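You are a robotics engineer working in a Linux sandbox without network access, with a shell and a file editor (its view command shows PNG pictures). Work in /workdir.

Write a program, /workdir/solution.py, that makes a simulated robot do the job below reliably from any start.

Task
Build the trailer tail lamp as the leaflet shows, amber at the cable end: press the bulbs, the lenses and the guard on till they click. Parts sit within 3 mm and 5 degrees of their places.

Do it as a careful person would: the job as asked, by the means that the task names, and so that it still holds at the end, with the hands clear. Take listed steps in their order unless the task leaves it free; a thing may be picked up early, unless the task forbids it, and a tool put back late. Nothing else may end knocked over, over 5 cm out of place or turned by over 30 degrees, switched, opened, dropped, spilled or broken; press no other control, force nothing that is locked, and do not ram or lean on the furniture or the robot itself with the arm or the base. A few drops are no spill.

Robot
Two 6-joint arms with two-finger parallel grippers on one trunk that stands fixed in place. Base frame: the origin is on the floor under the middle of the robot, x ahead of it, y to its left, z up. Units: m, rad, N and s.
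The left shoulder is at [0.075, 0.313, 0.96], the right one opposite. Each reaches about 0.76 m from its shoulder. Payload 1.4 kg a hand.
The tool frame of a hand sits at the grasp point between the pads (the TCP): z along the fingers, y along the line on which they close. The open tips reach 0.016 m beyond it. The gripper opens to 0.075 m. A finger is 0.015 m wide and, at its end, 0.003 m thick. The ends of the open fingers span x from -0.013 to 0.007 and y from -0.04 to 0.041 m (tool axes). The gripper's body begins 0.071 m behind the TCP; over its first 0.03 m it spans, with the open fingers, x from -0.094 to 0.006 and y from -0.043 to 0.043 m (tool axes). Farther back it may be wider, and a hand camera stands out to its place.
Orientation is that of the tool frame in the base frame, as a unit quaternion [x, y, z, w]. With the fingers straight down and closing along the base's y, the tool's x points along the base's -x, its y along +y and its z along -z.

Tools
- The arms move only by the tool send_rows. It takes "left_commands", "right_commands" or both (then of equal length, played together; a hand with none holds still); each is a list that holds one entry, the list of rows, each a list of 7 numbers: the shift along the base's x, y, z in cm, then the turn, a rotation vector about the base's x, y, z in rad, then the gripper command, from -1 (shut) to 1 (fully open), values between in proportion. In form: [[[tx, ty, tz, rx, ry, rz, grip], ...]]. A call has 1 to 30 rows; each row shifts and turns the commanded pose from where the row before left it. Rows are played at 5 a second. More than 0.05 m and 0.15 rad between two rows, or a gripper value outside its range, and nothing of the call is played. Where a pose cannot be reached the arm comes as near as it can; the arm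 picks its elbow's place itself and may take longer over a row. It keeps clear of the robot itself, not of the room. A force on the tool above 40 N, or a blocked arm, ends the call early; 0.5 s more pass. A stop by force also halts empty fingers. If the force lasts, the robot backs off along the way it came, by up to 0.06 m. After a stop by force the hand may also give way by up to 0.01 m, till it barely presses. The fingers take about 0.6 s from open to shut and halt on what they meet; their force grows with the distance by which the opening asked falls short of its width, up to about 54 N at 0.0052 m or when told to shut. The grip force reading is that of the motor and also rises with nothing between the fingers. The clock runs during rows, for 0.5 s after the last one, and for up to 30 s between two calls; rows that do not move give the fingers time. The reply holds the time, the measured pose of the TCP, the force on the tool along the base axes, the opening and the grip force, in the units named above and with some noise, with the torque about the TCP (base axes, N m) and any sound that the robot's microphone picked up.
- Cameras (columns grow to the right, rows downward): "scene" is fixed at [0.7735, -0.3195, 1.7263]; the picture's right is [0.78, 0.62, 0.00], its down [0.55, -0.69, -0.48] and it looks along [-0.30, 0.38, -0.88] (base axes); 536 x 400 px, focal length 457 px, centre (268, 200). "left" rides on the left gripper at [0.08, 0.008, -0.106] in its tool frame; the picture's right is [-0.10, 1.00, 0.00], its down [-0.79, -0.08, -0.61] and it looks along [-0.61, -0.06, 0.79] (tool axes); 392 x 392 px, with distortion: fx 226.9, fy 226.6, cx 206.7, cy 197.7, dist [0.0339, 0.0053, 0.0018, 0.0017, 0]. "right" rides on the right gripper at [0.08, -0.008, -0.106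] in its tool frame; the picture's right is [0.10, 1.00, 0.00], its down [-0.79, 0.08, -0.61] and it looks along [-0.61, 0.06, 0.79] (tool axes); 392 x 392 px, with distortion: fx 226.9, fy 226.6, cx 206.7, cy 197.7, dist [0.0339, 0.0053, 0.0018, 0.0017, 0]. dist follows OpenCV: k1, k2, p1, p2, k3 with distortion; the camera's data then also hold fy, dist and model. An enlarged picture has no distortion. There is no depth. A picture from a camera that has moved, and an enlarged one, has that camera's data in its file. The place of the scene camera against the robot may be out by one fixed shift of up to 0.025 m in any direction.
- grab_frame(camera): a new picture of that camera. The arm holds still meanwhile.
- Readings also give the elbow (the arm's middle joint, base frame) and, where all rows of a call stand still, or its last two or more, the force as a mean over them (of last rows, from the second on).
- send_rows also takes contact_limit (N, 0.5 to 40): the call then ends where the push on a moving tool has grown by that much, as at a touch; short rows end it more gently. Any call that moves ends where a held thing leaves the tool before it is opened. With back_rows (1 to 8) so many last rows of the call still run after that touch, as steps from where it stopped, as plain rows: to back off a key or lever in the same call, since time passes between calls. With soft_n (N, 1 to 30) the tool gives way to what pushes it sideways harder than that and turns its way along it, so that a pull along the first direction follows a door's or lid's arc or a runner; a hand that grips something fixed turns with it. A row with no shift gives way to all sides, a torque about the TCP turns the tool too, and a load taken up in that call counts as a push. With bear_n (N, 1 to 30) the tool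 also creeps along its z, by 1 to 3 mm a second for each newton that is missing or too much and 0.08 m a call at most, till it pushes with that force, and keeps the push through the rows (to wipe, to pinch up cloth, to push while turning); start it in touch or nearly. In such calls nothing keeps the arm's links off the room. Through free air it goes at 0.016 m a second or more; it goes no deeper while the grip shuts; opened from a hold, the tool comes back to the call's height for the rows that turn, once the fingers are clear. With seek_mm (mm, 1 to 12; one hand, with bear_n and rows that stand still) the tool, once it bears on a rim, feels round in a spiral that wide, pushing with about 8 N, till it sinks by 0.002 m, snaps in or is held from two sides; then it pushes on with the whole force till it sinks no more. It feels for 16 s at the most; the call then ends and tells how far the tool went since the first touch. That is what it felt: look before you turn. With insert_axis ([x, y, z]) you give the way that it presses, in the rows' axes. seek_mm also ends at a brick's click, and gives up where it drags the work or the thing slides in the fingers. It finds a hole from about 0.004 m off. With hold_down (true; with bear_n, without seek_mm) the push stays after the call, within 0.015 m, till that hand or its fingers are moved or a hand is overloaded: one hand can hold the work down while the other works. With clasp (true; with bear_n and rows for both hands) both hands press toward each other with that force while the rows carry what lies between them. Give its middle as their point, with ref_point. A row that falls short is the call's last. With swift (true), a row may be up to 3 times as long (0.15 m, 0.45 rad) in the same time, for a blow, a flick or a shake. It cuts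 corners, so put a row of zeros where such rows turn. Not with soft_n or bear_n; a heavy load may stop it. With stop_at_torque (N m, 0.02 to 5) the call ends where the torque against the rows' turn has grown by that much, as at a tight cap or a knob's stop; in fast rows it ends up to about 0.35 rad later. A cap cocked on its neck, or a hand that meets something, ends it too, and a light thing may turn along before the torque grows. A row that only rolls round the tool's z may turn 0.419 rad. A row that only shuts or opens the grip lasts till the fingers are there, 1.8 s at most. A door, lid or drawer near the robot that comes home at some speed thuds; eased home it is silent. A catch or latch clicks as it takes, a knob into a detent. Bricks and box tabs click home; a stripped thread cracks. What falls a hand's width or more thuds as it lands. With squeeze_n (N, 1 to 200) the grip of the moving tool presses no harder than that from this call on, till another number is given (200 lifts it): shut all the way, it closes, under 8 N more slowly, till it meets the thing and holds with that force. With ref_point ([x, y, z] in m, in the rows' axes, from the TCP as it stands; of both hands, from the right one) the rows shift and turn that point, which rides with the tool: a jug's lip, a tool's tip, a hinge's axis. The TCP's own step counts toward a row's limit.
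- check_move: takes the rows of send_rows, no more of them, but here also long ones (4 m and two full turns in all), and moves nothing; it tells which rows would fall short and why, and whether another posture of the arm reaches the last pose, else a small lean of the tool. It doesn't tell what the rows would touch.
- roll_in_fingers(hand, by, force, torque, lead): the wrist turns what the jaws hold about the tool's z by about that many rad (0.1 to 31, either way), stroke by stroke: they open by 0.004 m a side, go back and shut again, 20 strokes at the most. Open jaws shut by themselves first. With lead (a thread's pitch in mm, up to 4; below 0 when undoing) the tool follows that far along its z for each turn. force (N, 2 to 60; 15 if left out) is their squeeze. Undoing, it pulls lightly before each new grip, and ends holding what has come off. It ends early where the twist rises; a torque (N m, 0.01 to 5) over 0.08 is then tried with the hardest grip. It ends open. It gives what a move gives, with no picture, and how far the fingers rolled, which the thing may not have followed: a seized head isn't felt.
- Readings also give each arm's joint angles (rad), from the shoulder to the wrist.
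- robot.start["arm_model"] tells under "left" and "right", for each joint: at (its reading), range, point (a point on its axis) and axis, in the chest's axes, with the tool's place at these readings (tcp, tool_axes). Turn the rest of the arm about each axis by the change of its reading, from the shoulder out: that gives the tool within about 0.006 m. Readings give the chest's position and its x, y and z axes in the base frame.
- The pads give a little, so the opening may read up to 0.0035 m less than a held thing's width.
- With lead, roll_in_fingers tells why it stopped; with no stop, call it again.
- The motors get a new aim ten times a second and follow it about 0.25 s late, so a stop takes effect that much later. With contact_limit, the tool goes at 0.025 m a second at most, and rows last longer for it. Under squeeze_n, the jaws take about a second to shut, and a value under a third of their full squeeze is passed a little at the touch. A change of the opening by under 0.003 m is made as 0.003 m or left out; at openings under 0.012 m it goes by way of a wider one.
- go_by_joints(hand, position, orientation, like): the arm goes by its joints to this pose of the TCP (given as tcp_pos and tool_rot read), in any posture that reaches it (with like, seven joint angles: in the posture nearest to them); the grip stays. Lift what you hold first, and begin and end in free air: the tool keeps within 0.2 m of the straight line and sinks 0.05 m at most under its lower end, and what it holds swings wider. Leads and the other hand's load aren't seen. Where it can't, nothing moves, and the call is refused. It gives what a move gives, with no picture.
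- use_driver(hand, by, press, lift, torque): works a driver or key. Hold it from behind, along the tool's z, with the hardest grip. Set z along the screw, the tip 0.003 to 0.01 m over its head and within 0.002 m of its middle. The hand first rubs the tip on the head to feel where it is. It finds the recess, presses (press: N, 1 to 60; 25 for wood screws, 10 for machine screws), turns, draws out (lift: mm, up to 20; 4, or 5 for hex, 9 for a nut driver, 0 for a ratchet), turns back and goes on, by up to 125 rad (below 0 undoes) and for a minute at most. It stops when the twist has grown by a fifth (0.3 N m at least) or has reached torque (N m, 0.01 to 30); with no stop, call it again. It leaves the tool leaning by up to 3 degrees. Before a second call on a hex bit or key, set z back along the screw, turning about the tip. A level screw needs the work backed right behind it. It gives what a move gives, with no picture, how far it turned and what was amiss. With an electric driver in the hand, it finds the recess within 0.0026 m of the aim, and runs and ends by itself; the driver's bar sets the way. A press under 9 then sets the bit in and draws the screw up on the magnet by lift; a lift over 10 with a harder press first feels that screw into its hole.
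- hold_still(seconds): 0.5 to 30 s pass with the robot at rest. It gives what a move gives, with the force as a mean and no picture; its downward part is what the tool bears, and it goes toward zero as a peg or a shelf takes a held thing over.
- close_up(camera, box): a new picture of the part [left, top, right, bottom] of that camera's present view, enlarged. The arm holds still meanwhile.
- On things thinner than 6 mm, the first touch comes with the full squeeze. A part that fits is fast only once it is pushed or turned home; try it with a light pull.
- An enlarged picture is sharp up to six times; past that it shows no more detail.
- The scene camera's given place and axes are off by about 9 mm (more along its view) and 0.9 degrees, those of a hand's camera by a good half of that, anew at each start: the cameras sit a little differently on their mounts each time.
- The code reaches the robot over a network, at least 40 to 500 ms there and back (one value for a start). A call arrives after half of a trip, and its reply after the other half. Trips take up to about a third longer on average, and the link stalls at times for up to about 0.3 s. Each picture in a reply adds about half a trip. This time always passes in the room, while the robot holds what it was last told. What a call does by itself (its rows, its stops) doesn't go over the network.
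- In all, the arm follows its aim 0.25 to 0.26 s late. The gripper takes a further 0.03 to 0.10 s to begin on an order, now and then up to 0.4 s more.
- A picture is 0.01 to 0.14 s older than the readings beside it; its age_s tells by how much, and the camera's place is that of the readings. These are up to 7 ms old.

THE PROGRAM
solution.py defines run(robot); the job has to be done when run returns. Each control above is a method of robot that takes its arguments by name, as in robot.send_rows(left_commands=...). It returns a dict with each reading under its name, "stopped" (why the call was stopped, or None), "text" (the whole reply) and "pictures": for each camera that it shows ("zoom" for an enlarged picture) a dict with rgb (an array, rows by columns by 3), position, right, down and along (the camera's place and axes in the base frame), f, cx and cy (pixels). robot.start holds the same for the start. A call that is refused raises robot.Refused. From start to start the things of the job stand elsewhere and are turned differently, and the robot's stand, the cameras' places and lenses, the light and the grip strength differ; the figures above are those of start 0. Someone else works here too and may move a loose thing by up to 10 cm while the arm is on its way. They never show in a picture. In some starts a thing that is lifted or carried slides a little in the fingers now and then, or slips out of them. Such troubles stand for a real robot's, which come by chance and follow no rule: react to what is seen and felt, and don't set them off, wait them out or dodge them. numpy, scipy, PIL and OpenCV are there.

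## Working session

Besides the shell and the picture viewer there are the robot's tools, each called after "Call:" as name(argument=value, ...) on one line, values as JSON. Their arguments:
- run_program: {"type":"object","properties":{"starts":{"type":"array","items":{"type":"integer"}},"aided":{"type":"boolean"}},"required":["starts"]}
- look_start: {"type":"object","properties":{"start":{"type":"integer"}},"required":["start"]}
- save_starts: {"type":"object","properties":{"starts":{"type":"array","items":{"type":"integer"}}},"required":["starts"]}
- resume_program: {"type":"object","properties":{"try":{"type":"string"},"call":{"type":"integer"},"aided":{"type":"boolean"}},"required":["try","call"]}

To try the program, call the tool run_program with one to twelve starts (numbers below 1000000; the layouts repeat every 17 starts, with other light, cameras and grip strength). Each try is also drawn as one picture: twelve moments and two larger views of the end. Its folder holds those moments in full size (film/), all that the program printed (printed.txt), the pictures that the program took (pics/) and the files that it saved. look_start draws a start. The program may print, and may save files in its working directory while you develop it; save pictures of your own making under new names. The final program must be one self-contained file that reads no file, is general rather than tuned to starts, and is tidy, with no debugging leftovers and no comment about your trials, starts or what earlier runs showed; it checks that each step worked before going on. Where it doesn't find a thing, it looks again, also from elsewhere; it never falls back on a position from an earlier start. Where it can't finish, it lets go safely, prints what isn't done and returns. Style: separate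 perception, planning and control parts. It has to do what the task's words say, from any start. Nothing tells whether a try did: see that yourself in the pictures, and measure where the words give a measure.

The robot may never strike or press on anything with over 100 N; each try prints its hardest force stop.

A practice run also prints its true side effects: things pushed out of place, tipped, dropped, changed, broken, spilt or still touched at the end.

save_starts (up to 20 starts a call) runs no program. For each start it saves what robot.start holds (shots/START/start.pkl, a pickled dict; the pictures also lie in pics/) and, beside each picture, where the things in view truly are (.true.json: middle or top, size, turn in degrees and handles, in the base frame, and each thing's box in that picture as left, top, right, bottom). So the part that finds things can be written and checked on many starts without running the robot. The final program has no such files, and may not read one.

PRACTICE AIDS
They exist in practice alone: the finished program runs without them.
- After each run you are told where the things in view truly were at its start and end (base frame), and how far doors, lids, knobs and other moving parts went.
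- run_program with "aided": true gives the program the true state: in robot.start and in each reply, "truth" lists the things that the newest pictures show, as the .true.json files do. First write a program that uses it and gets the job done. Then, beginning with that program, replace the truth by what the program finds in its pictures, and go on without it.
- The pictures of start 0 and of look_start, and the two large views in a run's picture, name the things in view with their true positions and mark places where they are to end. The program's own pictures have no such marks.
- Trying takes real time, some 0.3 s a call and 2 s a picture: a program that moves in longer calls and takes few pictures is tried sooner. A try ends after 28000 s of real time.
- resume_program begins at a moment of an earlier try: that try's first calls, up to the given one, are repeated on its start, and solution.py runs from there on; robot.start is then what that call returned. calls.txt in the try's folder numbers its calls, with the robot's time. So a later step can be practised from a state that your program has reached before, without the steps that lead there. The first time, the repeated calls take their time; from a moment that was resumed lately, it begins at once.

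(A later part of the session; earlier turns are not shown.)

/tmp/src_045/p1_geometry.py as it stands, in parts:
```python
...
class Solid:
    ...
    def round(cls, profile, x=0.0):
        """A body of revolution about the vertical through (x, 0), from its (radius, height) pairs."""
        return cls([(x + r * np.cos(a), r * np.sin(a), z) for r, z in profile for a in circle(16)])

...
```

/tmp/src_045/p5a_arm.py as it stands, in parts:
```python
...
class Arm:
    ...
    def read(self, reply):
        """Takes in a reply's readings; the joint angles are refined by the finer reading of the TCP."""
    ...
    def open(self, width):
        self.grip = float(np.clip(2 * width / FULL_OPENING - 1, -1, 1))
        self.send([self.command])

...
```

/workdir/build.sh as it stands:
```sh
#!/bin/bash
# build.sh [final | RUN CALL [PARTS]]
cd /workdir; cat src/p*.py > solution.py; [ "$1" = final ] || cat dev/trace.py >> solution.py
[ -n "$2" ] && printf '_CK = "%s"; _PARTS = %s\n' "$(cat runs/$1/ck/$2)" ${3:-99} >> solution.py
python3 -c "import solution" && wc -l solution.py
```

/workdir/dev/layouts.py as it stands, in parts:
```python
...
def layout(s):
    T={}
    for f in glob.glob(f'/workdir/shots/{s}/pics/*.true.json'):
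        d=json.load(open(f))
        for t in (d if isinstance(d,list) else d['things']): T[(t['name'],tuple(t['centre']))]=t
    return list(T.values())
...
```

```bash
cd /workdir && cat src/p3d_bench.py
```

```text
# ======================================================================================================
# Perception, 3: finding the things on the bench
# ======================================================================================================

# How many there are of each kind and colour; each kind is sought before those that it may hide.
STOCK = {(LEAFLET, ""): 1, (GUARD, ""): 1, (LENS, "amber"): 1, (LENS, "red"): 2, (LENS, "clear"): 1,
         (REFLECTOR, ""): 4, (BLOCK, ""): 1, (BULB, "amber"): 1, (BULB, "clear"): 3}
SEARCH_GRID = np.array([*itertools.product(np.arange(0.18, 0.83, 0.04), np.arange(-0.76, 0.77, 0.04), [BENCH_Z + 0.02])])


@dataclass(eq=False)
class Thing:
    shape: Shape
    pose: np.ndarray
    colour: str = ""
    quality: float = 0.0    # of the best fit so far
    detail: float = 0.0     # pixels per metre in the picture that gave its pose

    @property
    def middle(self):
        return apply(self.pose, self.shape.middle)

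    @property
    def solids(self):
        return [solid.placed(self.pose) for solid in self.shape.solids]


def paint_at(view, points):
    """The median logarithms of red, green and blue at these points."""
    pixels = np.clip(np.round(view.project(points)).astype(int), 0, view.size - 1)
    return np.median(np.log(view.rgb[pixels[:, 1], pixels[:, 0]] + 20.0), axis=0)


def colour_of(view, shape, m):
    if shape not in (LENS, BULB):
        return ""
    points = apply(m, shape.middle + 0.55 * shape.RADIUS * CORNERS)
    if shape is BULB:   # its brass cap may stand before the glass, or shine through it
        points = np.r_[points, apply(m, 0.85 * shape.RADIUS * CORNERS)]
        points = points[~shape.solids[0].placed(m).hides(1.5 * points - 0.5 * view.eye, view.eye)]
    red, green, blue = paint_at(view, points)
    return "clear" if red - blue < 0.9 else "red" if green - blue < 0.35 * (red - blue) else "amber"


def find_housing(view, centre, radius, mounted=(), hints=()):
    """The housing's best fit within radius of centre. Its blue cable tells which way round it lies.

    mounted: the bodies on it, in its own frame. hints: poses near which it is likely to be.
    """
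    def tried(m, reach=0.015, swing=0.06):
        fit = best_fit(view, HOUSING, m @ pose(rot_z(np.arange(-swing, swing + 0.01, 0.03))), reach,
                       [0.03, 0.03, 0.02, 0.05, 0.05, 0.1], [solid.placed(m) for solid in mounted])
        cable = apply(fit.pose, HOUSING.CABLE)
        red, _, blue = paint_at(view, cable)
        fit.quality += 0.2 * (blue - red > 0.3 and view.shows(cable).all())
        return fit

    def rank(fit):
        """The wells are all alike, so a fit that has some of them outside the picture may be off by whole wells."""
        outline = apply(fit.pose, HOUSING.outline(apply(inverse(fit.pose), view.eye))[:, :3])
        return fit.quality + 0.5 * view.shows(outline).mean() + 0.05 * any(gap(fit.pose, hint)[0] < 0.01 for hint in hints)

    guesses = match_plan(view, HOUSING.plans[0], centre, radius, HOUSING.yaws, 5)
    fits = [tried(guess @ rest) for guess in guesses for rest in HOUSING.rests] + [tried(hint, 0.05, 0.3) for hint in hints]
    if fits:
        best = max(fits, key=lambda fit: fit.quality)
        fits += [tried(best.pose @ pose(at=(wells * HOUSING.PITCH, 0, 0))) for wells in range(-3, 4)]
    return max((fit for fit in fits if fit.quality > HOUSING.least_quality), key=rank, default=None)


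def count_wells(views, fits):
    """The housing's fits in several views, all shifted by that number of whole wells which suits the views best."""
    def shifted_fits(wells):
        return [best_fit(view, HOUSING, [fit.pose @ pose(at=(wells * HOUSING.PITCH, 0, 0))], 0.004, [0.02] * 3 + [0.08] * 3)
                for view, fit in zip(views, fits)]

    return max([fits, *map(shifted_fits, (-2, -1, 1, 2))], key=lambda each: sum(fit.quality for fit in each))


def bulb_in_well(view, seat, solids, favour=0.0):
    """The bulb that best explains what is seen at a seat. An upright one is ahead by favour."""
    fits = [best_fit(view, BULB, seat @ way, 0.002, [0.001] * 3 + [0.03] * 3, solids) for way in BULB.in_well]
    fit = max(fits, key=lambda each: each.quality + favour * (each is fits[0]))
    return Thing(BULB, fit.pose, colour_of(view, BULB, fit.pose), fit.quality, view.detail(seat[:3, 3]))


def part_in_hand(view, shape, expected, tcp, firm, solids):
    """The fit of a held part, and whether that is plainly not where it was expected."""
    jaws, play = (tcp, 0.0004) if firm else (None, 0.003)
    if firm:    # its middle is midway between the pads
        expected = shifted(expected, -apply(inverse(tcp) @ expected, shape.middle)[1] * tcp[:3, 1])
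    fit = best_fit(view, shape, [expected], 0, [0.0015, min(play, 0.0015), 0.0015] + [0.03] * 3, solids, 0.0007, 0, jaws)
    enough = 0.65
    if fit.support < 0.8:
        slides = [pose(rot_y(turn), (0, 0, depth)) for depth in (-0.004, 0, 0.005) for turn in np.linspace(-0.3, 0.3, 9)]
        starts = tcp @ np.array(slides) @ inverse(tcp) @ expected
        slid = best_fit(view, shape, starts, 0.008, [0.003, play, 0.003] + [0.06] * 3, solids, 0.0007, 0.1, jaws)
        before, after = (len(outline_in(view, shape, each.pose, solids)[0]) for each in (fit, slid))
        if slid.support * min(1, 1.2 * after / max(before, 1)) > fit.support + 0.12:    # few edges are easily matched
            fit, enough = slid, np.clip(fit.support + 0.2, 0.55, enough)
    return fit, fit.support > enough and outline_shift(view, shape, fit.pose, expected, solids) > 0.0005


def at_rest(shape, m):
    """The nearest pose in which a shape can lie still on the bench, unless it lies on something else."""
    rest = min(itertools.chain(shape.rests, *shape.falls), key=lambda rest: abs(rest[2, 2] - m[2, 2]))
    axis = unit(m[:3, 2] * (1, 1, 0)) * np.hypot(*rest[:2, 2]) + UP * rest[2, 2]
    rested = pose(turn_between(m[:3, 2], axis) @ m[:3, :3], (*m[:2, 3], BENCH_Z + rest[2, 3]))
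    return rested if (apply(m, shape.feet) - apply(rested, shape.feet))[:, 2].max() < 0.011 else m


class Bench:
    """What is known of the things on the bench."""

    def __init__(self):
        self.housing = None
        self.loose = []     # also the leaflet and the block
        self.fitted = []    # parts on the housing, each with its pose in the housing's frame
        self.lost = []      # parts that are no longer where they were last known to be
        self.phantoms = []  # finds that a closer look did not bear out
        self.ground = []    # points at which things have been seen to lie
        self.looks = np.zeros(len(SEARCH_GRID))     # how well each place has been searched
        self.searches = 0   # since the last loss; the more there were, the likelier it is that the part has fallen over

    def stock(self, shape, colour=None):
        return [thing for thing in self.loose if thing.shape is shape and colour in (None, thing.colour)]

    def wanted(self, shape, colour):
        return STOCK.get((shape, colour), 0) - sum((p.shape, p.colour) == (shape, colour) for p, _ in self.fitted)

    def missing(self):
        return [kind for kind in STOCK if len(self.stock(*kind)) < self.wanted(*kind)]

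    def is_lost(self, shape):
        return any(part.shape is shape for part in self.lost)

    def things(self, but=()):
        return [thing for thing in [self.housing, *self.loose, *(part for part, _ in self.fitted)] if thing not in but]

    def solids(self, but=()):
        return [solid for thing in self.things(but) for solid in thing.solids]

    def screens(self, part):
        """The solids that may hide a part. A bulb is seen inside the reflector that is round it."""
        bowls = [thing for thing, _ in self.fitted if thing.shape is REFLECTOR and part.shape is BULB]
        return self.solids(but=[part, *(bowl for bowl in bowls if flat_distance(bowl.middle, part.middle) < 0.025)])

    def bulk(self, but=()):
        return [solid.placed(thing.pose) for thing in self.things(but) for solid in thing.shape.bulk]

    def parts_near(self, point, distance):
        return [thing for thing in self.loose if thing.shape not in (LEAFLET, BLOCK)
                and flat_distance(apply(thing.pose, thing.shape.points), point).min() < distance]

    def beyond_ground(self, points):
        """How far points are outside the part of the bench on which things have been seen to lie."""
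        hull = ConvexHull([self.housing.middle[:2], *self.ground], qhull_options="QJ").equations
        return (points[..., :2] @ hull[:, :2].T + hull[:, 2]).max(-1)

    def mounted(self):
        return [solid.placed(seat) for part, seat in self.fitted for solid in part.shape.solids]

    def move_housing(self, m):
        self.housing = Thing(HOUSING, on_bench(*m[:2, 3], heading(m[:3, 0])))
        for part, seat in self.fitted:
            part.pose = self.housing.pose @ seat

    def lose(self, part, refuted=False):
        """Notes that a part has to be found anew. The block is sought anew along with a bulb."""
        if refuted:
            self.phantoms.append(part)
        self.loose = [thing for thing in self.loose if thing is not part and (thing.shape, part.shape) != (BLOCK, BULB)]
        self.lost.append(part)
        self.looks[:] = self.searches = 0

    def search(self, view, centre, radius, robot_solids):
        """Takes in what a view shows, within radius of centre, of the kinds that are missing."""
        for shape in dict.fromkeys(shape for shape, _ in self.missing()):
            if shape is BULB and self.is_lost(BULB):
                self.search_wells(view, robot_solids)
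            if shape is BULB and not self.stock(BLOCK):
                continue
            view.known_edges.clear()    # they take much memory
            solids = robot_solids + self.solids(but=self.stock(shape))
            for plan in shape.plans:
                for guess in match_plan(view, plan, centre, radius, shape.yaws, shape.guesses, robot_solids if shape.perches else solids):
                    finds = [self.try_guess(view, shape, starts, solids, odds)
                             for starts, odds in self.rests_at(view, shape, guess, plan.height)]
                    self.take_in(view, max(finds, key=lambda find: find.quality))
        seen = (np.linalg.norm(SEARCH_GRID - centre, axis=1) < radius) & view.shows(SEARCH_GRID, self.solids())
        for offset in rot_z(circle(4)) @ (0.03, 0, 0):
            seen &= view.shows(SEARCH_GRID + offset, robot_solids, border=10)
        self.looks += seen * np.minimum(1, view.detail(SEARCH_GRID) / 900) ** 2
        self.searches += 1
        self.lost = [part for part in self.lost if any(shape is part.shape for shape, _ in self.missing())]

    def search_wells(self, view, robot_solids):
        """Takes in the bulbs that have fallen into wells. The brass cap tells one from the rings of an empty well."""
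        housing = self.refit_housing(view, robot_solids)
        for x in HOUSING.WELLS[sum(part.shape is BULB for part, _ in self.fitted):] if housing.support > 0.6 else ():
            seat = housing.pose @ pose(at=(x, 0, HOUSING.BULB_SEAT))
            found = bulb_in_well(view, seat, robot_solids + self.screens(Thing(BULB, seat)))
            red, _, blue = paint_at(view, apply(found.pose, 0.003 * CORNERS + (BULB.NECK - 0.004) * UP))
            found.quality *= self.credit(found) * (0.92 if red - blue > 0.5 else 0.8)
            self.take_in(view, found)

    def refit_housing(self, view, solids):
        """The housing's fit close to where it is known to be, behind these and the known solids."""
        return best_fit(view, HOUSING, [self.housing.pose], 0.012, [0.005] * 3 + [0.02] * 3, solids + self.solids(but=[self.housing]))

    def rests_at(self, view, shape, guess, height):
        """The ways in which a shape may lie where its plan was matched: stacks of poses, each with its odds."""
        def under_sight(rests):
            poses = guess @ np.array(rests)
            middles = apply(poses, shape.middle)
            return shifted(poses, view.at_height(view.project(guess[:3, 3] + UP * height), middles[:, 2:]) - middles)

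        poses = guess @ pose(rot_z(np.linspace(-0.02, 0.02, 9) / shape.size)) if len(shape.yaws) > 1 else under_sight(shape.rests)
        if shape is BULB:
            x, y, _ = apply(inverse(self.stock(BLOCK)[0].pose), poses[0, :3, 3])
            poses = poses[:1] if np.hypot(np.subtract(Block.HOLES, x), y).min() < 0.009 else poses[1:]
        if not self.is_lost(shape):
            return [(poses, 1)]
        below = apply(guess, np.linspace(shape.feet[0], shape.feet[-1], 9))
        may_perch = shape.perches and any(solid.holds(point, 0.04) for solid in self.solids(but=self.stock(shape)) for point in below)
        return [(poses, 1), *((under_sight(way), 0.95) for way in shape.perches if may_perch),
                *((under_sight(way), min(0.92, 0.76 + 0.04 * self.searches)) for way in shape.falls)]

    def try_guess(self, view, shape, starts, solids, odds):
        fit = best_fit(view, shape, starts, 0.01 + 0.08 * shape.size, [0.02, 0.02, shape.height_doubt, 0.02, 0.02, 0.3], solids)
        found = Thing(shape, at_rest(shape, fit.pose), colour_of(view, shape, fit.pose), fit.quality * odds)
        found.detail = view.detail(found.middle)
        found.quality *= self.credit(found)
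        if shape.size < 0.05 and any(solid.holds(found.middle, 0.3 * shape.size) for solid in solids):
            found.quality *= 0.6
        return found

    def credit(self, found):
        """A find counts for less if one like it has been refuted."""
        alike = [other for other in self.phantoms if other.shape is found.shape and other.pose[:3, 2] @ found.pose[:3, 2] > 0.8]
        return 0.8 if any(np.linalg.norm(other.middle - found.middle) < 0.5 * found.shape.size for other in alike) else 1.0

    def take_in(self, view, found):
        """Adds a find that is good enough, unless a better one of the same thing or enough of its kind are known."""
        shape, sight = found.shape, unit(found.middle - view.eye)
        if found.quality < shape.least_quality:
            return
        for known in self.stock(shape):
            if np.linalg.norm(np.cross(known.middle - found.middle, sight)) < 0.7 * shape.size:
                if found.detail * found.quality ** 2 > known.detail * known.quality ** 2:
                    self.loose[self.loose.index(known)] = found
                return
        self.loose.append(found)
        self.ground += list(apply(found.pose, shape.feet)[:, :2])
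        rivals = self.stock(shape, found.colour)
        if len(rivals) > self.wanted(shape, found.colour):
            self.loose.remove(min(rivals, key=lambda thing: thing.quality))
```

```bash
cd /workdir && cat src/p4b_planner.py; grep -n "least_quality" src/*.py
```

```text
# ======================================================================================================
# Planning, 2: how each part is held, and how it gets to its seat
# ======================================================================================================

@dataclass(frozen=True, eq=False)
class Hold:
    tcp: np.ndarray     # in the part's frame
    width: float        # of the part between the pads
    opening: float      # of the jaws, as they come and go
    cost: float = 0.0


def hold(span, height, tilt, along, depth, cost=0.0, lean=np.eye(3)):
    """The hold in which the part's axis, at this height, lies at (along, 0, depth) in the tool frame."""
    tcp = pose(lean @ hand_rot(0, np.radians(tilt)), UP * height) @ pose(at=(-along, 0, -depth))
    return Hold(tcp, *span, cost + min(0.6, 0.2 * ((tilt - 15) / 30) ** 2))


def tip_middle(tilt):
    """Where across the pads to take a thing, so that a leaning hand's lower corner does not reach far below it."""
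    return np.interp(tilt, (-30, 0, 30), (-0.007, -0.002, 0.002))


def presses(top, lean=np.eye(3)):
    return [hold((0, 0), top, tilt, 0.005 if tilt < 10 else 0.0065, 0.016, 0.015 * tilt, lean) for tilt in (8, 18, 30, 42)]


def around_cap(globe_hold, slack):
    """A hold on a bulb's globe, widened and centred so that the fingers also pass by its cap."""
    cap = np.concatenate([ring(np.interp(z, *np.transpose(Bulb.CAP)[::-1]), z, 16)[:, :3]
                          for z in np.linspace(Bulb.FOOT, Bulb.NECK, 12)])
    x, y, z = apply(inverse(globe_hold.tcp), cap).T
    beside = (z < FINGER[0, 0]) & (x < FINGER_FRONT) & (x > np.interp(-z, -FINGER[:, 0], FINGER[:, 1]))
    low, high = y[beside].min(initial=-Bulb.RADIUS), y[beside].max(initial=Bulb.RADIUS)
    return Hold(globe_hold.tcp @ pose(at=(0, (low + high) / 2, 0)), high - low, high - low + slack,
                globe_hold.cost + min(1.5, 150 * (high - low - 2 * Bulb.RADIUS)))


def bulb_holds():
    """Holds on the globe. The steep ones take a lying bulb at one lean of the hand and stand it up at the other.

    The shallow ones are for a bulb that sits low in a well.
    """
    holds = [hold((0.024, 0.034), 0, tilt, -0.004 if tilt > 0 else 0, 0.011, 0.03 * abs(skew) + 0.4 * (tilt < -20),
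                  rot_x(np.radians(skew)))
             for tilt in (-35, -31, -27, -12, 0, 15, 30, 45, 50, 55, 62) for skew in (-22, -11, 0, 11, 22)]
    shallow = [hold((0.024, 0.034), 0, 0, -0.003, 0.013, 3, rot_y(np.radians(lean)) @ rot_z(azimuth))
               for lean, count in ((0, 1), (20, 6), (35, 10)) for azimuth in circle(count)]
    return [each for each in holds + shallow if around_cap(each, 0).width < 0.028]


def lying_bulb_holds():
    """Holds for a bulb that lies in a tight place: askew or from end to end, at the pads' edge, with little slack."""
    for tilt, along in itertools.product((-30, -20, -10, 5, 25, 45), (-0.008, -0.003, 0.003)):
        sine, cosine = np.sin(np.radians(tilt)), np.cos(np.radians(tilt))
        depth = FINGER[0, 0] - (0.0085 - max((FINGER_FRONT - along) * sine, (FINGER[0, 1] - along) * sine)) / cosine
        for azimuth, (slack, price) in itertools.product(circle(32), ((0.01, 0), (0.006, 0.8))) if depth < 0.0135 else ():
            cost = price + 0.5 * (along != -0.003) + 1.7 * abs(np.sin(azimuth))
            yield around_cap(hold((0, 0), 0, tilt, along, depth, cost, rot_y(Bulb.LEAN) @ rot_z(azimuth)), slack)


ACROSS = rot_z(np.pi / 2)
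TILTS = (-35, -28, -20, -10, 0, 12, 22, 32, 42, 50, 56)
SIDEWAYS = (-150, -135, -120, -90, -65, 65, 90, 120, 135, 150, 180)
# The guard is taken by its middle crossbar, with the fingers midway between its rails; less deep if it lies on a lens.
GUARD_HOLDS = ((-10, -0.0066, 0.0105, 0), (0, -0.006, 0.0095, 0), (10, -0.004, 0.011, 0), (20, -0.0024, 0.012, 0.1),
               (30, -0.001, 0.012, 0.5), (35, 0, 0.0118, 0.6), (40, 0.001, 0.0115, 0.7), (45, 0.0021, 0.0108, 0.8),
               (50, 0.0033, 0.01, 0.9), (54, 0.0039, 0.009, 1), (58, 0.0045, 0.0078, 1.1), (0, -0.004, 0.016, 3))
# A lens that is too far for any hold is drawn nearer by its top; the hand reaches farthest when it lies on its side.
# The finger hooks over the top's far edge. Where it falls short of that, it lies flat on the top, and partly slides.
DRAGS = [Hold(pose(hand_rot(0, np.radians(tilt)) @ rot_z(roll * np.pi / 2), (beyond, 0, Lens.HEIGHT))
              @ pose(at=(0.003, 0.003 * roll, -FINGER[0, 0])), 0, 0, 0.04 * (tilt - 55) + 400 * (0.026 - beyond))
         for tilt, beyond in (*itertools.product((55, 62, 68, 72, 76), (0.026, 0.022)), (84, 0.012), (84, 0)) for roll in (-1, 1)]


@dataclass(frozen=True, eq=False)
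class Method:
    """How a kind of part is fitted. Heights are those of its origin in the housing's frame."""
    seat: float
    release: float      # where it is let go
    entry: float        # where it is lined up, just clear of its seat's rim
    squeeze: float
    holds: list
    spare_holds: list   # only good for laying it down elsewhere
    presses: list       # the shut fingers on its top
    turns: np.ndarray   # about its own axis, that make no difference


METHODS = {
    REFLECTOR: Method(0.018, 0.029, 0.039, 20, [hold((0.046, 0.059), 0.0185, tilt, tip_middle(tilt), 0.01) for tilt in TILTS],
                      [hold((0.046, 0.059), 0.011, tilt, -0.002, 0.01) for tilt in SIDEWAYS], [], circle(72)),
    BULB: Method(Housing.BULB_SEAT, 0.054, 0.065, 15, bulb_holds(), list(lying_bulb_holds()), presses(Bulb.RADIUS), circle(72)),
    LENS: Method(0.022, 0.025, 0.045, 25,
                 [hold((0.056, 0.07), 0.026, tilt, tip_middle(tilt) / 2, 0.007) for tilt in TILTS]
                 + [hold((0.054, 0.07), 0.036, 59, -0.004, 0.008, 1)],
                 [hold((0.056, 0.07), 0.02, tilt, -0.002, 0.007) for tilt in SIDEWAYS], presses(Lens.HEIGHT), circle(72)),
    GUARD: Method(0.018, 0.021, 0.038, 40, [hold((0.006, 0.024), 0.057, *place, lean=ACROSS) for place in GUARD_HOLDS],
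                  [], presses(Guard.HEIGHT, ACROSS), circle(2))}


@dataclass
class Move:
    """A way for one arm to meet a part: the part's pose, turned about its own axis to suit, and the hold."""
    cost: float
    side: str
    part: np.ndarray
    hold: Hold

    @property
    def tcp(self):
        return self.part @ self.hold.tcp


def cheapest(moves):
    return min((move for move in moves if move.cost < np.inf), key=lambda move: move.cost, default=None)


class Planner:
    RELAY = 2.5     # the cost of setting a part down and taking it anew

    def __init__(self, bench, models):
        self.bench, self.models = bench, models
        self.failures = []      # hand poses that did not work

    def relief(self, but=()):
        return Relief(self.bench.bulk(but) + ([] if self.bench.stock(LEAFLET) else self.leaflet_room()))

    def behind_housing(self):
        """The housing's frame, turned so that y runs away from the robot."""
        housing = self.bench.housing.pose
        return housing @ pose(rot_z(0 if housing[:2, 1] @ housing[:2, 3] > 0 else np.pi))

    def leaflet_room(self):
        """The places behind the housing in which the leaflet may stand, for as long as it has not been seen."""
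        places = self.behind_housing() @ pose(at=[(x, y, 0) for x in (-0.2, 0, 0.2) for y in (0.15, 0.25)])
        seen = np.reshape([thing.middle for thing in self.bench.loose], (-1, 3))
        return [LEAFLET.solids[0].placed(m) for m in places if (LEAFLET.solids[0].distance(apply(inverse(m), seen)) > 0.04).all()]

    def penalty(self, side, tcp):
        """What it costs to use an arm that is not calibrated, or hand poses like those that have failed."""
        cost = 0.0 if self.models[side].ready else 3.0
        for failed_side, failed in self.failures:
            distance, angle = gap(tcp, failed)
            cost = cost + (failed_side == side) * (distance < 0.04) * np.maximum(0, 1.2 - 2 * angle)
        return cost

    def options(self, side, relief, method, holds, poses):
        """For each pose of a part (all lying alike) and each hold: the least cost, and the part's pose turned to suit."""
        turns = pose(rot_z(method.turns))
        grips = turns @ np.array([each.tcp for each in holds])[:, None]
        widths = np.array([each.opening for each in holds])
        first = poses[0] @ grips
        lowest = apply(first, finger_points(widths[:, None], (0.016,)))[..., 2].min(-1)
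        h, t = np.nonzero((lowest > BENCH_Z + 0.002) & (first[..., 2, 2] < -0.3) & (np.abs(first[..., 2, 1]) < 0.45))
        table = np.full((len(poses), *grips.shape[:2]), np.inf)
        for row, m in zip(table, poses):
            tcp = m @ grips[h, t]
            row[h, t] = working_cost(relief, self.models[side], tcp, widths[h]) + 2 * np.abs(tcp[:, 2, 1]) + self.penalty(side, tcp)
        return table.min(2), poses[:, None] @ turns[table.argmin(2)]

    def transfers(self, relief, method, poses, seat):
        """For each arm, pose of the part and hold: the cost of taking it and putting it straight on its seat."""
        costs = {}
        for side in SIDES:
            put = self.options(side, relief, method, method.holds, seat[None])[0][0]
            useful = np.nonzero(put < np.inf)[0]
            costs[side] = np.full((len(poses), len(put)), np.inf)
            if len(useful):
                holds = [method.holds[k] for k in useful]
                costs[side][:, useful] = (self.options(side, relief, method, holds, poses)[0]
                                          + put[useful] + [each.cost for each in holds])
        return costs

    def free_spots(self, relief, count=14):
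        """Free places among the things, spread evenly, from the one nearest to the housing on."""
        centre = self.bench.housing.pose[:3, 3]
        points = centre + np.array([*itertools.product(*[np.arange(-0.45, 0.45, 0.02)] * 2, [0.0])])
        points = points[(self.bench.beyond_ground(points) < -0.01) & (relief.headroom(points[:, None], 0.06) > -0.001)]
        away = np.linalg.norm(points - centre, axis=1)
        spots = []
        while len(points) and len(spots) < count:
            spots.append(points[away.argmin()])
            apart = np.linalg.norm(points - spots[-1], axis=1) > 0.08
            points, away = points[apart], away[apart]
        return spots

    def relays(self, relief, part, seat):
        """Ways to lay a part down, as stacks of poses that lie alike, each with the cost of going on to its seat."""
        method, spots = METHODS[part.shape], self.free_spots(relief)
        if part.shape is BULB:
            ways = [BULB.rests[1::2]]
        else:
            ways = [part.shape.rests] + ([part.shape.falls[1][::3]] if part.pose[2, 2] < -0.5 else [])
        for rests in ways if spots and part.shape is not GUARD else []:
            poses = (pose(at=spots)[:, None] @ np.array(rests)).reshape(-1, 4, 4)
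            onward = np.min([costs.min(1) for costs in self.transfers(relief, method, poses, seat).values()], axis=0)
            onward += self.RELAY + 2 * gap(poses, seat)[0]
            if (onward < np.inf).any():
                yield poses[onward < np.inf], onward[onward < np.inf]

    def fetch(self, parts, seat):
        """The part that is easiest to bring to a seat, and the move that takes it; None if there is none."""
        if not parts:
            return None
        method, choices = METHODS[parts[0].shape], []
        reliefs = [self.relief(but=[part]) for part in parts]
        for part, relief in zip(parts, reliefs):
            for side, costs in self.transfers(relief, method, part.pose[None], seat).items():
                choices.append((costs.min(), part, relief, side, method.holds[costs.argmin()]))
        if min(choice[0] for choice in choices) > self.RELAY + 2:
            relays = list(self.relays(self.relief(), parts[0], seat))
            for (part, relief), side in itertools.product(zip(parts, reliefs), SIDES):
                holds = method.holds + method.spare_holds
                take = self.options(side, relief, method, holds, part.pose[None])[0][0] + [each.cost for each in holds]
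                easiest = [k for k in np.argsort(take)[:8] if take[k] < np.inf]
                holds = [holds[k] for k in easiest]
                for poses, onward in relays if holds else []:
                    costs = (self.options(side, relief, method, holds, poses)[0] + onward[:, None]).min(0) + take[easiest]
                    choices.append((costs.min(), part, relief, side, holds[costs.argmin()]))
        cost, part, relief, side, chosen = min(choices, key=lambda choice: choice[0])
        if cost == np.inf:
            return None
        turned_part = self.options(side, relief, method, [chosen], part.pose[None])[1][0, 0]
        return part, Move(cost, side, turned_part, chosen)

    def drag(self, lenses):
        """A far lens, the move that sets shut fingers on it, and the shift that draws it nearer; None if there is none."""
        choices = []
        for lens, side, swerve in itertools.product(lenses, SIDES, (0, -0.5, 0.5)):
            way = (ARM_FOOT[side] - lens.middle) * (1, 1, 0)
            if np.linalg.norm(way) < 0.68 or lens.pose[2, 2] < 0.9:
                continue
            relief, shift = self.relief(but=[lens]), rot_z(swerve) @ unit(way) * 0.06
            if relief.headroom(lens.pose[:3, 3] + np.outer((0.5, 1), shift), Lens.RADIUS + 0.006) > -0.001:
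                for m, each in itertools.product(pose(rot_z(heading(-way) + np.linspace(-0.6, 0.6, 7)), lens.pose[:3, 3]), DRAGS):
                    tcp = shifted(m @ each.tcp, np.outer((0, 0.5, 1), shift))
                    cost = working_cost(relief, self.models[side], tcp, np.zeros(3)).max() + self.penalty(side, tcp[0])
                    choices.append((lens, Move(cost + each.cost + abs(swerve), side, m, each), shift))
        return min((choice for choice in choices if choice[1].cost < np.inf), key=lambda choice: choice[1].cost, default=None)

    def meet(self, part, holds, but=()):
        """The easiest move that meets a part in one of these holds; None if there is none."""
        relief, moves = self.relief(but=[part, *but]), []
        for side in SIDES:
            costs, poses = self.options(side, relief, METHODS[part.shape], holds, part.pose[None])
            moves += [Move(cost + each.cost, side, m, each) for cost, m, each in zip(costs[0], poses[0], holds)]
        return cheapest(moves)

    def take(self, part, but=()):
        return self.meet(part, METHODS[part.shape].holds + METHODS[part.shape].spare_holds, but)

    def remove(self, parts):
        """The first of these parts that can be taken in any hold, and the move that takes it; None if there is none."""
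        return next(((part, move) for part in parts for move in [self.take(part)] if move), None)

    def clear_away(self, parts):
        """A neighbour that keeps the hands from one of the parts, and the move that takes it; None if there is none."""
        return self.remove(other for part in parts if self.take(part) is None
                           for other in self.bench.parts_near(part.middle, 0.1) if other not in parts and self.take(part, but=[other]))

    def put(self, side, part, held, seat):
        """The move that puts a held part on its seat. If need be, the fingers may come to touch what is round it."""
        costs, poses = self.options(side, self.relief(), METHODS[part.shape], [held], shifted(seat, np.outer((0, 0.0035), UP)))
        costs = costs[:, 0] + (0, 1.5)
        return Move(costs.min(), side, pose(poses[costs.argmin(), 0, :3, :3], seat[:3, 3]), held)

    def lay_down(self, side, part, held, seat):
        """The move that lays a held part where it is best taken anew; None if there is none."""
        method, relief, moves = METHODS[part.shape], self.relief(), []
        for poses, onward in self.relays(relief, part, seat):
            costs, turned_poses = self.options(side, relief, method, [held], poses)
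            costs = costs[:, 0] + onward
            moves.append(Move(costs.min(), side, turned_poses[costs.argmin(), 0], held))
        return cheapest(moves)

    def set_aside(self, side, part, held):
        """The move that lets a held part go just over the bench, as nearly at rest as the hold allows; None if there is none."""
        relief, points = self.relief(), part.shape.points
        poses = pose(hand_rot(circle(36)[:, None], np.radians(TILTS)).reshape(-1, 3, 3) @ held.tcp[:3, :3].T)
        lowest = apply(poses, points)[..., 2].min(1)
        drop = np.maximum(0, lowest + 0.003 - finger_ends(poses @ held.tcp, held.opening)[..., 2].min(1))
        lean = np.abs(np.arccos(np.clip(poses[:, 2, 2], -1, 1)) - np.arccos(part.shape.rests[-1][2, 2]))
        moves = []
        for spot in [*self.free_spots(relief), part.pose[:3, 3]]:
            placed = shifted(poses, (*spot[:2], BENCH_Z) + np.outer(drop - lowest, UP))
            costs = working_cost(relief, self.models[side], placed @ held.tcp, np.full(len(poses), held.opening))
            for margin, price in ((0.004, np.inf), (0.012, 4), (0.03, 2), (0.05, 1)):
                costs[relief.headroom(apply(placed, points), margin) < -0.001] += price
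            costs += 10 * lean + 300 * drop + self.penalty(side, placed @ held.tcp)
            costs += 200 * np.maximum(0, self.bench.beyond_ground(apply(placed, points)).max(1) - 0.03)
            moves.append(Move(costs.min(), side, placed[costs.argmin()], held))
        return cheapest(moves)

    def press(self, part):
        """The move that sets shut fingers on a part's top; None if there is none."""
        return self.meet(part, METHODS[part.shape].presses)

    def chances(self, shapes):
        """How likely it is that a missing thing of one of these shapes is at each point of the search grid."""
        bench, chances = self.bench, 0
        for shape in shapes:
            hints, spread = [thing.middle for thing in bench.lost if thing.shape is shape], 0.07
            if not hints and shape in (LEAFLET, GUARD, BLOCK, BULB):
                hints = [apply(self.behind_housing(), (0, {LEAFLET: 0.25, GUARD: 0.11}.get(shape, -0.11), 0))]
                spread = 0.1
            elif not hints:
                hints, spread = [thing.middle for thing in [bench.housing, *bench.stock(shape)]], 0.13
            prior = np.exp(-np.linalg.norm(SEARCH_GRID[:, None] - hints, axis=2).min(1) / spread)
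            chances = chances + prior / prior.sum()
        free = Relief(bench.solids(but=bench.stock(GUARD))).headroom(SEARCH_GRID[:, None], 0.01) > -0.03
        return chances * free * 0.1 ** bench.looks

    def viewpoint(self, points, weights, sides=SIDES, used=()):
        """The arm and the posture that see most of some weighted points, unlike the camera places already used.

        Also the middle of what is looked at. None if there is no such posture.
        """
        near = np.linalg.norm(points[:, None] - points, axis=2) < 0.11
        near = near[(near @ weights).argmax()]
        middle, relief, choices = np.average(points[near], 0, weights[near]), self.relief(), []
        for side in sides:
            model = self.models[side]
            for q in viewpoints(relief, model, middle, np.array([0.26, 0.32, 0.38, 0.45])):
                camera = model.camera(q)
                worth = weights @ clearness(camera, points, [solid.placed(model.foot) for solid in TRUNK[:1]])
                worth *= 0.5 ** sum(np.linalg.norm(camera[:3, 3] - eye) < 0.1 for eye in used)
                choices.append((worth * (1 if model.ready else 0.2), side, q))
        return (*max(choices, key=lambda choice: choice[0])[1:], middle) if choices else None

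    def sighting_postures(self, side, start, count):
        """Postures, as unlike as can be, from which the housing is seen; in the order of a short tour from start."""
        relief, model = self.relief(), self.models[side]
        points = apply(self.bench.housing.pose, [(x, 0, 0.03) for x in (-0.07, 0, 0.07)])
        pool = np.concatenate([viewpoints(relief, model, point, np.array([0.2, 0.24, 0.28])) for point in points])
        chosen = [start]
        for _ in range(min(count, len(pool))):
            apart = np.linalg.norm((pool[:, None] - chosen) * (1.5, 1.2, 1, 1, 1, 0.7), axis=2).min(1)
            chosen.append(pool[apart.argmax()])
        tour = [chosen.pop(0)]
        while chosen:
            tour.append(chosen.pop(np.linalg.norm(np.array(chosen) - tour[-1], axis=1).argmin()))
        return tour[1:]
src/p3b_shapes.py:62:    least_quality = 0.6     # of a fit that counts as a find
src/p3b_shapes.py:85:    map, contrast, least_quality = "grey", 0.03, 0.7
src/p3b_shapes.py:136:    contrast, yaws, guesses, least_quality = 0.03, circle(90), 3, 0.7
src/p3c_parts.py:15:    least_quality = 0.5
src/p3c_parts.py:56:    height_doubt, least_quality, feet = 0.0005, 0.62, ((0, 0, FOOT),)
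src/p3c_parts.py:80:    yaws, guesses, least_quality = circle(120)[:60], 4, 0.66
src/p3d_bench.py:70:    return max((fit for fit in fits if fit.quality > HOUSING.least_quality), key=rank, default=None)
src/p3d_bench.py:248:        if found.quality < shape.least_quality:
```

```bash
cd /workdir && ls runs | tr '\n' ' '; ls runs/046_start110; cat dev/layouts.py | head -30; cat dev/logs.py; cat dev/ck.py; cat dev/sh.py
```

```text
002_start0 003_start0 004_start0 004_start1 004_start9 005_start9 006_start9 007_start1 008_start1 009_start9 010_start9 011_start8 012_start8 013_start8 014_start8 015_start17 015_start18 015_start19 015_start20 015_start21 015_start22 015_start23 015_start24 015_start25 016_start26 016_start27 016_start28 016_start29 016_start30 016_start31 016_start32 016_start33 017_start17 017_start20 017_start25 017_start26 018_start17 018_start20 018_start25 018_start26 019_start20 019_start26 020_start43 020_start60 021_start17 021_start20 021_start25 021_start26 022_start26 023_start26 024_start26 025_start26 026_start17 026_start20 026_start25 026_start26 027_start25 028_start34 028_start37 028_start39 028_start40 028_start42 028_start47 029_start34 030_start35 030_start36 030_start38 030_start41 030_start44 030_start45 030_start46 030_start48 030_start49 030_start50 031_start36 032_start36 032_start41 032_start45 032_start46 032_start50 033_start51 033_start52 033_start53 033_start54 033_start55 033_start56 033_start57 033_start58 033_start59 033_start62 034_start61 034_start63 034_start64 034_start65 034_start66 034_start67 034_start68 034_start69 034_start70 034_start71 034_start72 034_start73 035_start65 036_start65 037_start65 038_start64 038_start66 038_start67 038_start70 038_start74 038_start75 038_start76 038_start77 038_start78 038_start79 039_start70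 041_start70 042_start64 043_start66 044_start80 044_start81 044_start82 044_start83 044_start84 044_start85 044_start86 044_start87 044_start88 044_start89 045_start90 045_start91 045_start92 045_start93 045_start94 045_start95 045_start96 045_start97 045_start98 045_start99 046_start100 046_start101 046_start102 046_start103 046_start104 046_start105 046_start106 046_start107 046_start108 046_start110 calls.txt
ck
film
film.png
log.pkl
pics
printed.txt
solution.py
trace.txt
import json,glob,numpy as np
def layout(s):
    T={}
    for f in glob.glob(f'/workdir/shots/{s}/pics/*.true.json'):
        d=json.load(open(f))
        for t in (d if isinstance(d,list) else d['things']): T[(t['name'],tuple(t['centre']))]=t
    return list(T.values())
if __name__=='__main__':
  for s in range(17):
    L=layout(s);o=[]
    for n,k in (('housing','H'),('guard','G'),('reflector','R'),('bulb','B'),('lens','L')):
        o.append(k+' '+' '.join('%d,%d'%(round(t['centre'][0]*100),round(t['centre'][1]*100))+(('/%d'%t['yaw'] if t['tilt']>20 or k!='B' else '/up') if k in'HGB' else '') for t in L if n in t['name']))
    print(s,' | '.join(o))
from lib import *
import json
def pic(run,n):
    f=glob.glob(f'/workdir/runs/{run}/pics/{n:03d}_*.json')[0]
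    d=json.load(open(f));d['rgb']=cv2.imread(f[:-4]+'png')[...,::-1];return d
_idx={}
def numbers(run):
    "call number -> picture number"
    if run not in _idx:
        p=sorted({int(os.path.basename(f).split('_')[0]) for f in glob.glob(f'/workdir/runs/{run}/pics/*.json')}-{0})
        c=[int(l.split()[0]) for l in open(f'/workdir/runs/{run}/calls.txt') if l.split()[-1] in('close_up','grab_frame')]
        _idx[run]=dict(zip(c[len(c)-len(p):],p))
    return _idx[run]
SH={s.name:s for s in (HOUSING,BLOCK,LEAFLET,REFLECTOR,LENS,BULB,GUARD)}
def view_at(run,e,tiles=None):
    N=numbers(run);tiles=tiles or ((4 if e.get('shape')=='guard' and e['cam']!='scene' and run>'042' and all(e['call']-k in N for k in range(4)) else 1) if 'search' not in e else 9 if e['cam']=='scene' else 4)
    if e['call'] not in N: return None
    ps=[pic(run,N[e['call']-k]) for k in range(tiles)][::-1]
    v=View(stitch(ps) if tiles>1 else ps[0]);v.locate(e['eye']);v.blinds=[Solid(*b) for b in e['blinds']];return v
def solids_at(e,but=None):
    return [s for n,m in e['things'] if not(n==e.get('shape') and gap(m,e['fit'])[0]<.02) for s in Thing(SH[n],m).solids]
from logs import *
import solution as S, base64, zlib, io
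class _R: n=0; start=None; truth=None; last={'time_s':0}
def ck(run,call):
    S._S['robot']=_R(); S._S['quiet']=1; S._say=lambda *a:None; S._say0=lambda *a:None
    f,_R.start,_=S._U(io.BytesIO(zlib.decompress(base64.b64decode(open(f'/workdir/runs/{run}/ck/{call}').read())))).load(); S._S['scout']=f.scout; return f
"sh.py run cols scale call... : pictures of these calls with fits drawn"
from logs import *
run=sys.argv[1];L=load(run);ims=[]
for c in sys.argv[4:]:
    r=run=c.split(":")[0] if ":" in c else run
    if ':' in c: r,c=c.split(':');L=load(r)
    es=[e for e in L if e['call']==int(c)]
    if not es: im=pic(r,numbers(r)[int(c)])['rgb'][...,::-1].copy()
    else:
        e=es[-1];v=view_at(r,e);k=2 if v.size[0]<500 else 1
        if 'search' in e:
            im=draw(v,None,None,k)
            for n,m in e['things']: draw(v,SH[n],m,k,im=im)
        else: im=draw(v,SH[e['shape']],e['fit'],k,solids=solids_at(e) if not e['held'] or e['shape']=='housing' else ())
    im=cv2.resize(im,(784,784*im.shape[0]//im.shape[1]),interpolation=cv2.INTER_AREA);cv2.putText(im,c,(8,30),0,1,(0,255,255),2);ims.append(im)
mont(ims,'/workdir/v/a.png',int(sys.argv[2]),float(sys.argv[3]))
```

```bash
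cd /workdir/dev && cat > fq.py <<'EOF'
import re,glob,numpy as np,collections
from layouts import layout
LAY={s:layout(s) for s in range(17)}
res=collections.defaultdict(list)
for d in sorted(glob.glob('/workdir/runs/0[3-9]*')):
    s=int(d.split('start')[1]);T=LAY[s%17]
    try: lines=open(d+'/trace.txt').read().split('\n')
    except: continue
    if not lines or int(lines[0].split()[0])>20: continue
    seen=set()
    for l in lines:
        if ' search ' not in l: continue
        F=re.findall(r'(lea|gua|len|ref|blo|bul)(\w?)([01]\.\d\d)\((-?\d+),(-?\d+)\)',l)
        for f in F:
            if f in seen: continue
            seen.add(f)
            k={'lea':'leaflet','gua':'guard','len':'lens','ref':'reflector','bul':'bulb'}.get(f[0])
            if k in(None,'leaflet'): continue
            P=np.array([t['centre'][:2] for t in T if k in t['name']])
            e=np.linalg.norm(P-np.array([int(f[3]),int(f[4])])/1000,axis=1).min()
            res[k,e<0.045].append((float(f[2]),d[-12:],l.split()[0]))
for k in sorted(res):
    q=np.array([x[0] for x in res[k]]);print(k,len(q),np.round(np.percentile(q,[0,1,3,10,25,50,75,90,100]),2))
    if not k[1]: print('   ',[(a,b.replace('_start',':').strip('/'),c) for a,b,c in sorted(res[k])][:60])
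EOF
python fq.py
```

```text
('bulb', np.False_) 25 [0.63 0.64 0.67 0.75 0.78 0.82 0.88 0.89 0.92]
    [(0.63, '038:64', '760'), (0.69, '045:92', '399'), (0.75, '030:46', '277'), (0.75, '030:46', '350'), (0.75, '033:58', '13'), (0.77, '033:58', '13'), (0.78, '045:95', '400'), (0.79, '045:93', '407'), (0.8, '033:58', '362'), (0.8, '038:75', '13'), (0.82, '030:41', '13'), (0.82, '032:41', '13'), (0.82, '034:70', '13'), (0.82, '038:70', '13'), (0.83, '032:46', '409'), (0.84, '034:63', '340'), (0.86, '034:73', '13'), (0.86, '046:108', '378'), (0.88, '030:41', '13'), (0.88, '032:41', '13'), (0.88, '034:63', '75'), (0.88, '038:75', '13'), (0.89, '030:46', '696'), (0.89, '030:46', '707'), (0.92, '032:46', '414')]
('bulb', np.True_) 350 [0.63 0.64 0.66 0.7  0.76 0.81 0.86 0.89 0.96]
('guard', np.False_) 6 [0.79 0.79 0.79 0.8  0.81 0.84 0.87 0.9  0.91]
    [(0.79, '045:98', '108'), (0.8, '030:49', '1299'), (0.83, '044:86', '610'), (0.85, '034:66', '659'), (0.88, '044:88', '171'), (0.91, '044:88', '358')]
('guard', np.True_) 106 [0.67 0.68 0.69 0.76 0.84 0.88 0.9  0.93 0.95]
('lens', np.False_) 24 [0.6  0.6  0.61 0.62 0.78 0.84 0.87 0.89 0.91]
    [(0.6, '030:48', '695'), (0.62, '030:48', '599'), (0.62, '034:65', '668'), (0.63, '034:65', '705'), (0.69, '033:52', '88'), (0.71, '030:48', '631'), (0.8, '046:100', '450'), (0.82, '033:52', '93'), (0.82, '034:65', '627'), (0.82, '046:107', '644'), (0.83, '045:99', '474'), (0.84, '033:52', '106'), (0.85, '033:52', '106'), (0.85, '033:56', '527'), (0.85, '034:72', '560'), (0.86, '033:52', '499'), (0.86, '033:58', '13'), (0.87, '033:52', '552'), (0.88, '033:58', '13'), (0.88, '045:93', '555'), (0.88, '046:110', '201'), (0.89, '033:52', '544'), (0.9, '034:63', '12'), (0.91, '033:58', '13')]
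('lens', np.True_) 335 [0.61 0.64 0.69 0.79 0.82 0.87 0.89 0.91 0.96]
('reflector', np.False_) 73 [0.5  0.51 0.51 0.53 0.54 0.61 0.72 0.8  0.91]
    [(0.5, '038:75', '483'), (0.51, '030:41', '318'), (0.51, '044:84', '249'), (0.51, '044:84', '336'), (0.52, '046:110', '238'), (0.52, '046:110', '258'), (0.53, '038:75', '338'), (0.53, '038:75', '453'), (0.53, '044:84', '233'), (0.53, '044:84', '285'), (0.53, '046:110', '243'), (0.53, '046:110', '253'), (0.53, '046:110', '264'), (0.54, '038:75', '603'), (0.54, '038:75', '669'), (0.54, '044:84', '255'), (0.54, '044:84', '299'), (0.54, '044:84', '304'), (0.54, '044:84', '309'), (0.54, '044:84', '314'), (0.54, '046:110', '223'), (0.55, '030:41', '235'), (0.55, '044:84', '213'), (0.55, '044:84', '341'), (0.56, '034:73', '79'), (0.57, '030:41', '313'), (0.57, '038:75', '429'), (0.57, '044:84', '270'), (0.57, '046:110', '13'), (0.57, '046:110', '269'), (0.58, '044:84', '275'), (0.58, '044:84', '331'), (0.59, '033:51', '139'), (0.59, '038:75', '743'), (0.6, '030:41', '292'), (0.6, '046:110', '233'), (0.61, '030:41', '227'), (0.61, '038:75', '241'), (0.61, '038:75', '783'), (0.62, '038:75', '483'), (0.63, '038:75', '553'), (0.63, '046:110', '213'), (0.64, '038:75', '132'), (0.64, '038:75', '603'), (0.66, '046:110', '248'), (0.67, '038:75', '13'), (0.68, '030:41', '281'), (0.68, '038:75', '477'), (0.7, '034:65', '13'), (0.7, '038:75', '79'), (0.71, '030:36', '13'), (0.71, '032:36', '13'), (0.71, '038:66', '102'), (0.72, '033:57', '121'), (0.72, '038:75', '13'), (0.72, '045:93', '116'), (0.73, '038:66', '81'), (0.73, '038:75', '483'), (0.74, '033:62', '179'), (0.74, '045:91', '107')]
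('reflector', np.True_) 377 [0.51 0.56 0.57 0.65 0.71 0.74 0.77 0.82 0.94]
```

```bash
cd /workdir && sed -n 200,208p runs/046_start108/calls.txt && cat > solution.py <<'EOF'
def run(robot):
    print(robot.start["text"][:900])
    for k in range(6):
        r = robot.grab_frame(camera="scene")
        print(k, r.get("time_s"), r.get("heard"), r["text"][:200].replace("\n", " | "))
EOF
```

```text
200 531.6 s send_rows
201 532.8 s send_rows
202 534.8 s send_rows
203 539.1 s send_rows
204 539.6 s close_up
205 543.1 s send_rows
206 544.6 s send_rows
207 550.5 s send_rows
208 551.0 s close_up
```

Call:
resume_program(try="046_start108", call=205)

```text
start 108: the program ran to its end; ended at 547 s after 6 calls; force stops 0; side effects: tl bulb0 broken; picture: runs/047_start108/film.png
truly, at the start (base frame, m): tail lamp housing middle [0.453, -0.281, 0.757], turned -91.0 degrees; reflector middle [0.542, 0.063, 0.751], turned 173.0 degrees; reflector middle [0.379, 0.114, 0.751], turned -119.0 degrees; reflector middle [0.461, 0.085, 0.751], turned 173.0 degrees; reflector middle [0.292, -0.023, 0.751], turned 10.0 degrees; amber bulb middle [0.315, -0.308, 0.765], turned -90.0 degrees; amber lens middle [0.346, -0.608, 0.763], turned 41.0 degrees; clear bulb middle [0.35, -0.244, 0.75], turned -152.0 degrees; red lens middle [0.573, -0.681, 0.763], turned -171.0 degrees; clear bulb middle [0.312, -0.46, 0.75], turned 174.0 degrees; red lens middle [0.461, -0.625, 0.763], turned 35.0 degrees; clear bulb middle [0.315, -0.252, 0.765], turned -90.0 degrees; white lens middle [0.593, -0.513, 0.763], turned 131.0 degrees; stone guard middle [0.581, -0.283, 0.771], turned 105.0 degrees
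truly, at the end (base frame, m): tail lamp housing middle [0.453, -0.281, 0.757], turned -91.0 degrees; reflector middle [0.451, -0.403, 0.769], turned 33.0 degrees; reflector middle [0.453, -0.266, 0.769], turned 43.0 degrees; reflector middle [0.453, -0.334, 0.769], turned 16.0 degrees; reflector middle [0.454, -0.199, 0.769], turned -149.0 degrees; amber bulb middle [-4.515, 1.145, -60.011], turned 118.0 degrees; amber lens middle [0.346, -0.608, 0.763], turned 41.0 degrees; clear bulb middle [0.35, -0.244, 0.75], turned -152.0 degrees; red lens middle [0.573, -0.681, 0.763], turned -171.0 degrees; clear bulb middle [0.312, -0.46, 0.75], turned 174.0 degrees; red lens middle [0.461, -0.625, 0.763], turned 35.0 degrees; clear bulb middle [0.315, -0.252, 0.765], turned -91.0 degrees; white lens middle [0.593, -0.513, 0.763], turned 131.0 degrees; stone guard middle [0.581, -0.283, 0.771], turned 105.0 degrees
time_s: 543.1
left_tcp_pos: [0.0009, 0.5509, 1.0322]
left_tool_rot: [0.776, -0.618, -0.094, -0.081]
left_contact_force: [-0.5, -0.4, -0.7]
left_wrist_torque: [-0.01, 0.01, -0.02]
left_width: 0.075
left_grip_force: 0.0
left_joint angles: [-1.808, -0.096, 0.0, 1.693, 1.297, 1.559, -0.01]
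left_elbow: [0.0611, 0.295, 1.2231]
right_tcp_pos: [0.3144, -0.2997, 0.8783]
right_tool_rot: [-0.268, 0.957, 0.045, 0.103]
right_contact_force: [0.0, -0.1, 0.9]
right_wrist_torque: [0.0, -0.01, -0.01]
right_width: 0.0
right_grip_force: 0.1
right_joint angles: [-0.005, -0.007, 0.0, 2.229, 0.744, 1.428, -0.538]
right_elbow: [0.0778, -0.3, 1.2239]
right joints allow a turn about the tool's z of: [2.793, -1.571]
chest position: [0.0, 0.0, 0.9599]
chest axes: [[1.0, 0.0, 0.0], [0.0, 1.0, 0.0], [0.0, 0.0, 1.0]]
stopped in row 7 (right hand): the held thing left the tool; the commanded pose is now the measured on
0 None None taken
1 None None taken
2 None None taken
3 None None taken
4 None None taken
5 None None taken
```

```bash
cd /workdir && ./build.sh && ls runs/047_start108/pics/*.png && python - <<'EOF'
import cv2,glob,numpy as np
fs=sorted(glob.glob('runs/047_start108/pics/*scene.png'))[:6]
ims=[cv2.imread(f) for f in fs]
cv2.imwrite('v/a.png',np.vstack([np.hstack(ims[:3]),np.hstack(ims[3:6])]))
EOF
cat runs/047_start108/calls.txt | tail -7
```

```text
2540 solution.py
runs/047_start108/pics/247_scene.png
runs/047_start108/pics/248_scene.png
runs/047_start108/pics/249_scene.png
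runs/047_start108/pics/250_scene.png
runs/047_start108/pics/251_scene.png
runs/047_start108/pics/252_scene.png
205 543.1 s send_rows
206 543.5 s grab_frame
207 544.2 s grab_frame
208 544.8 s grab_frame
209 545.5 s grab_frame
210 546.2 s grab_frame
211 546.9 s grab_frame
```

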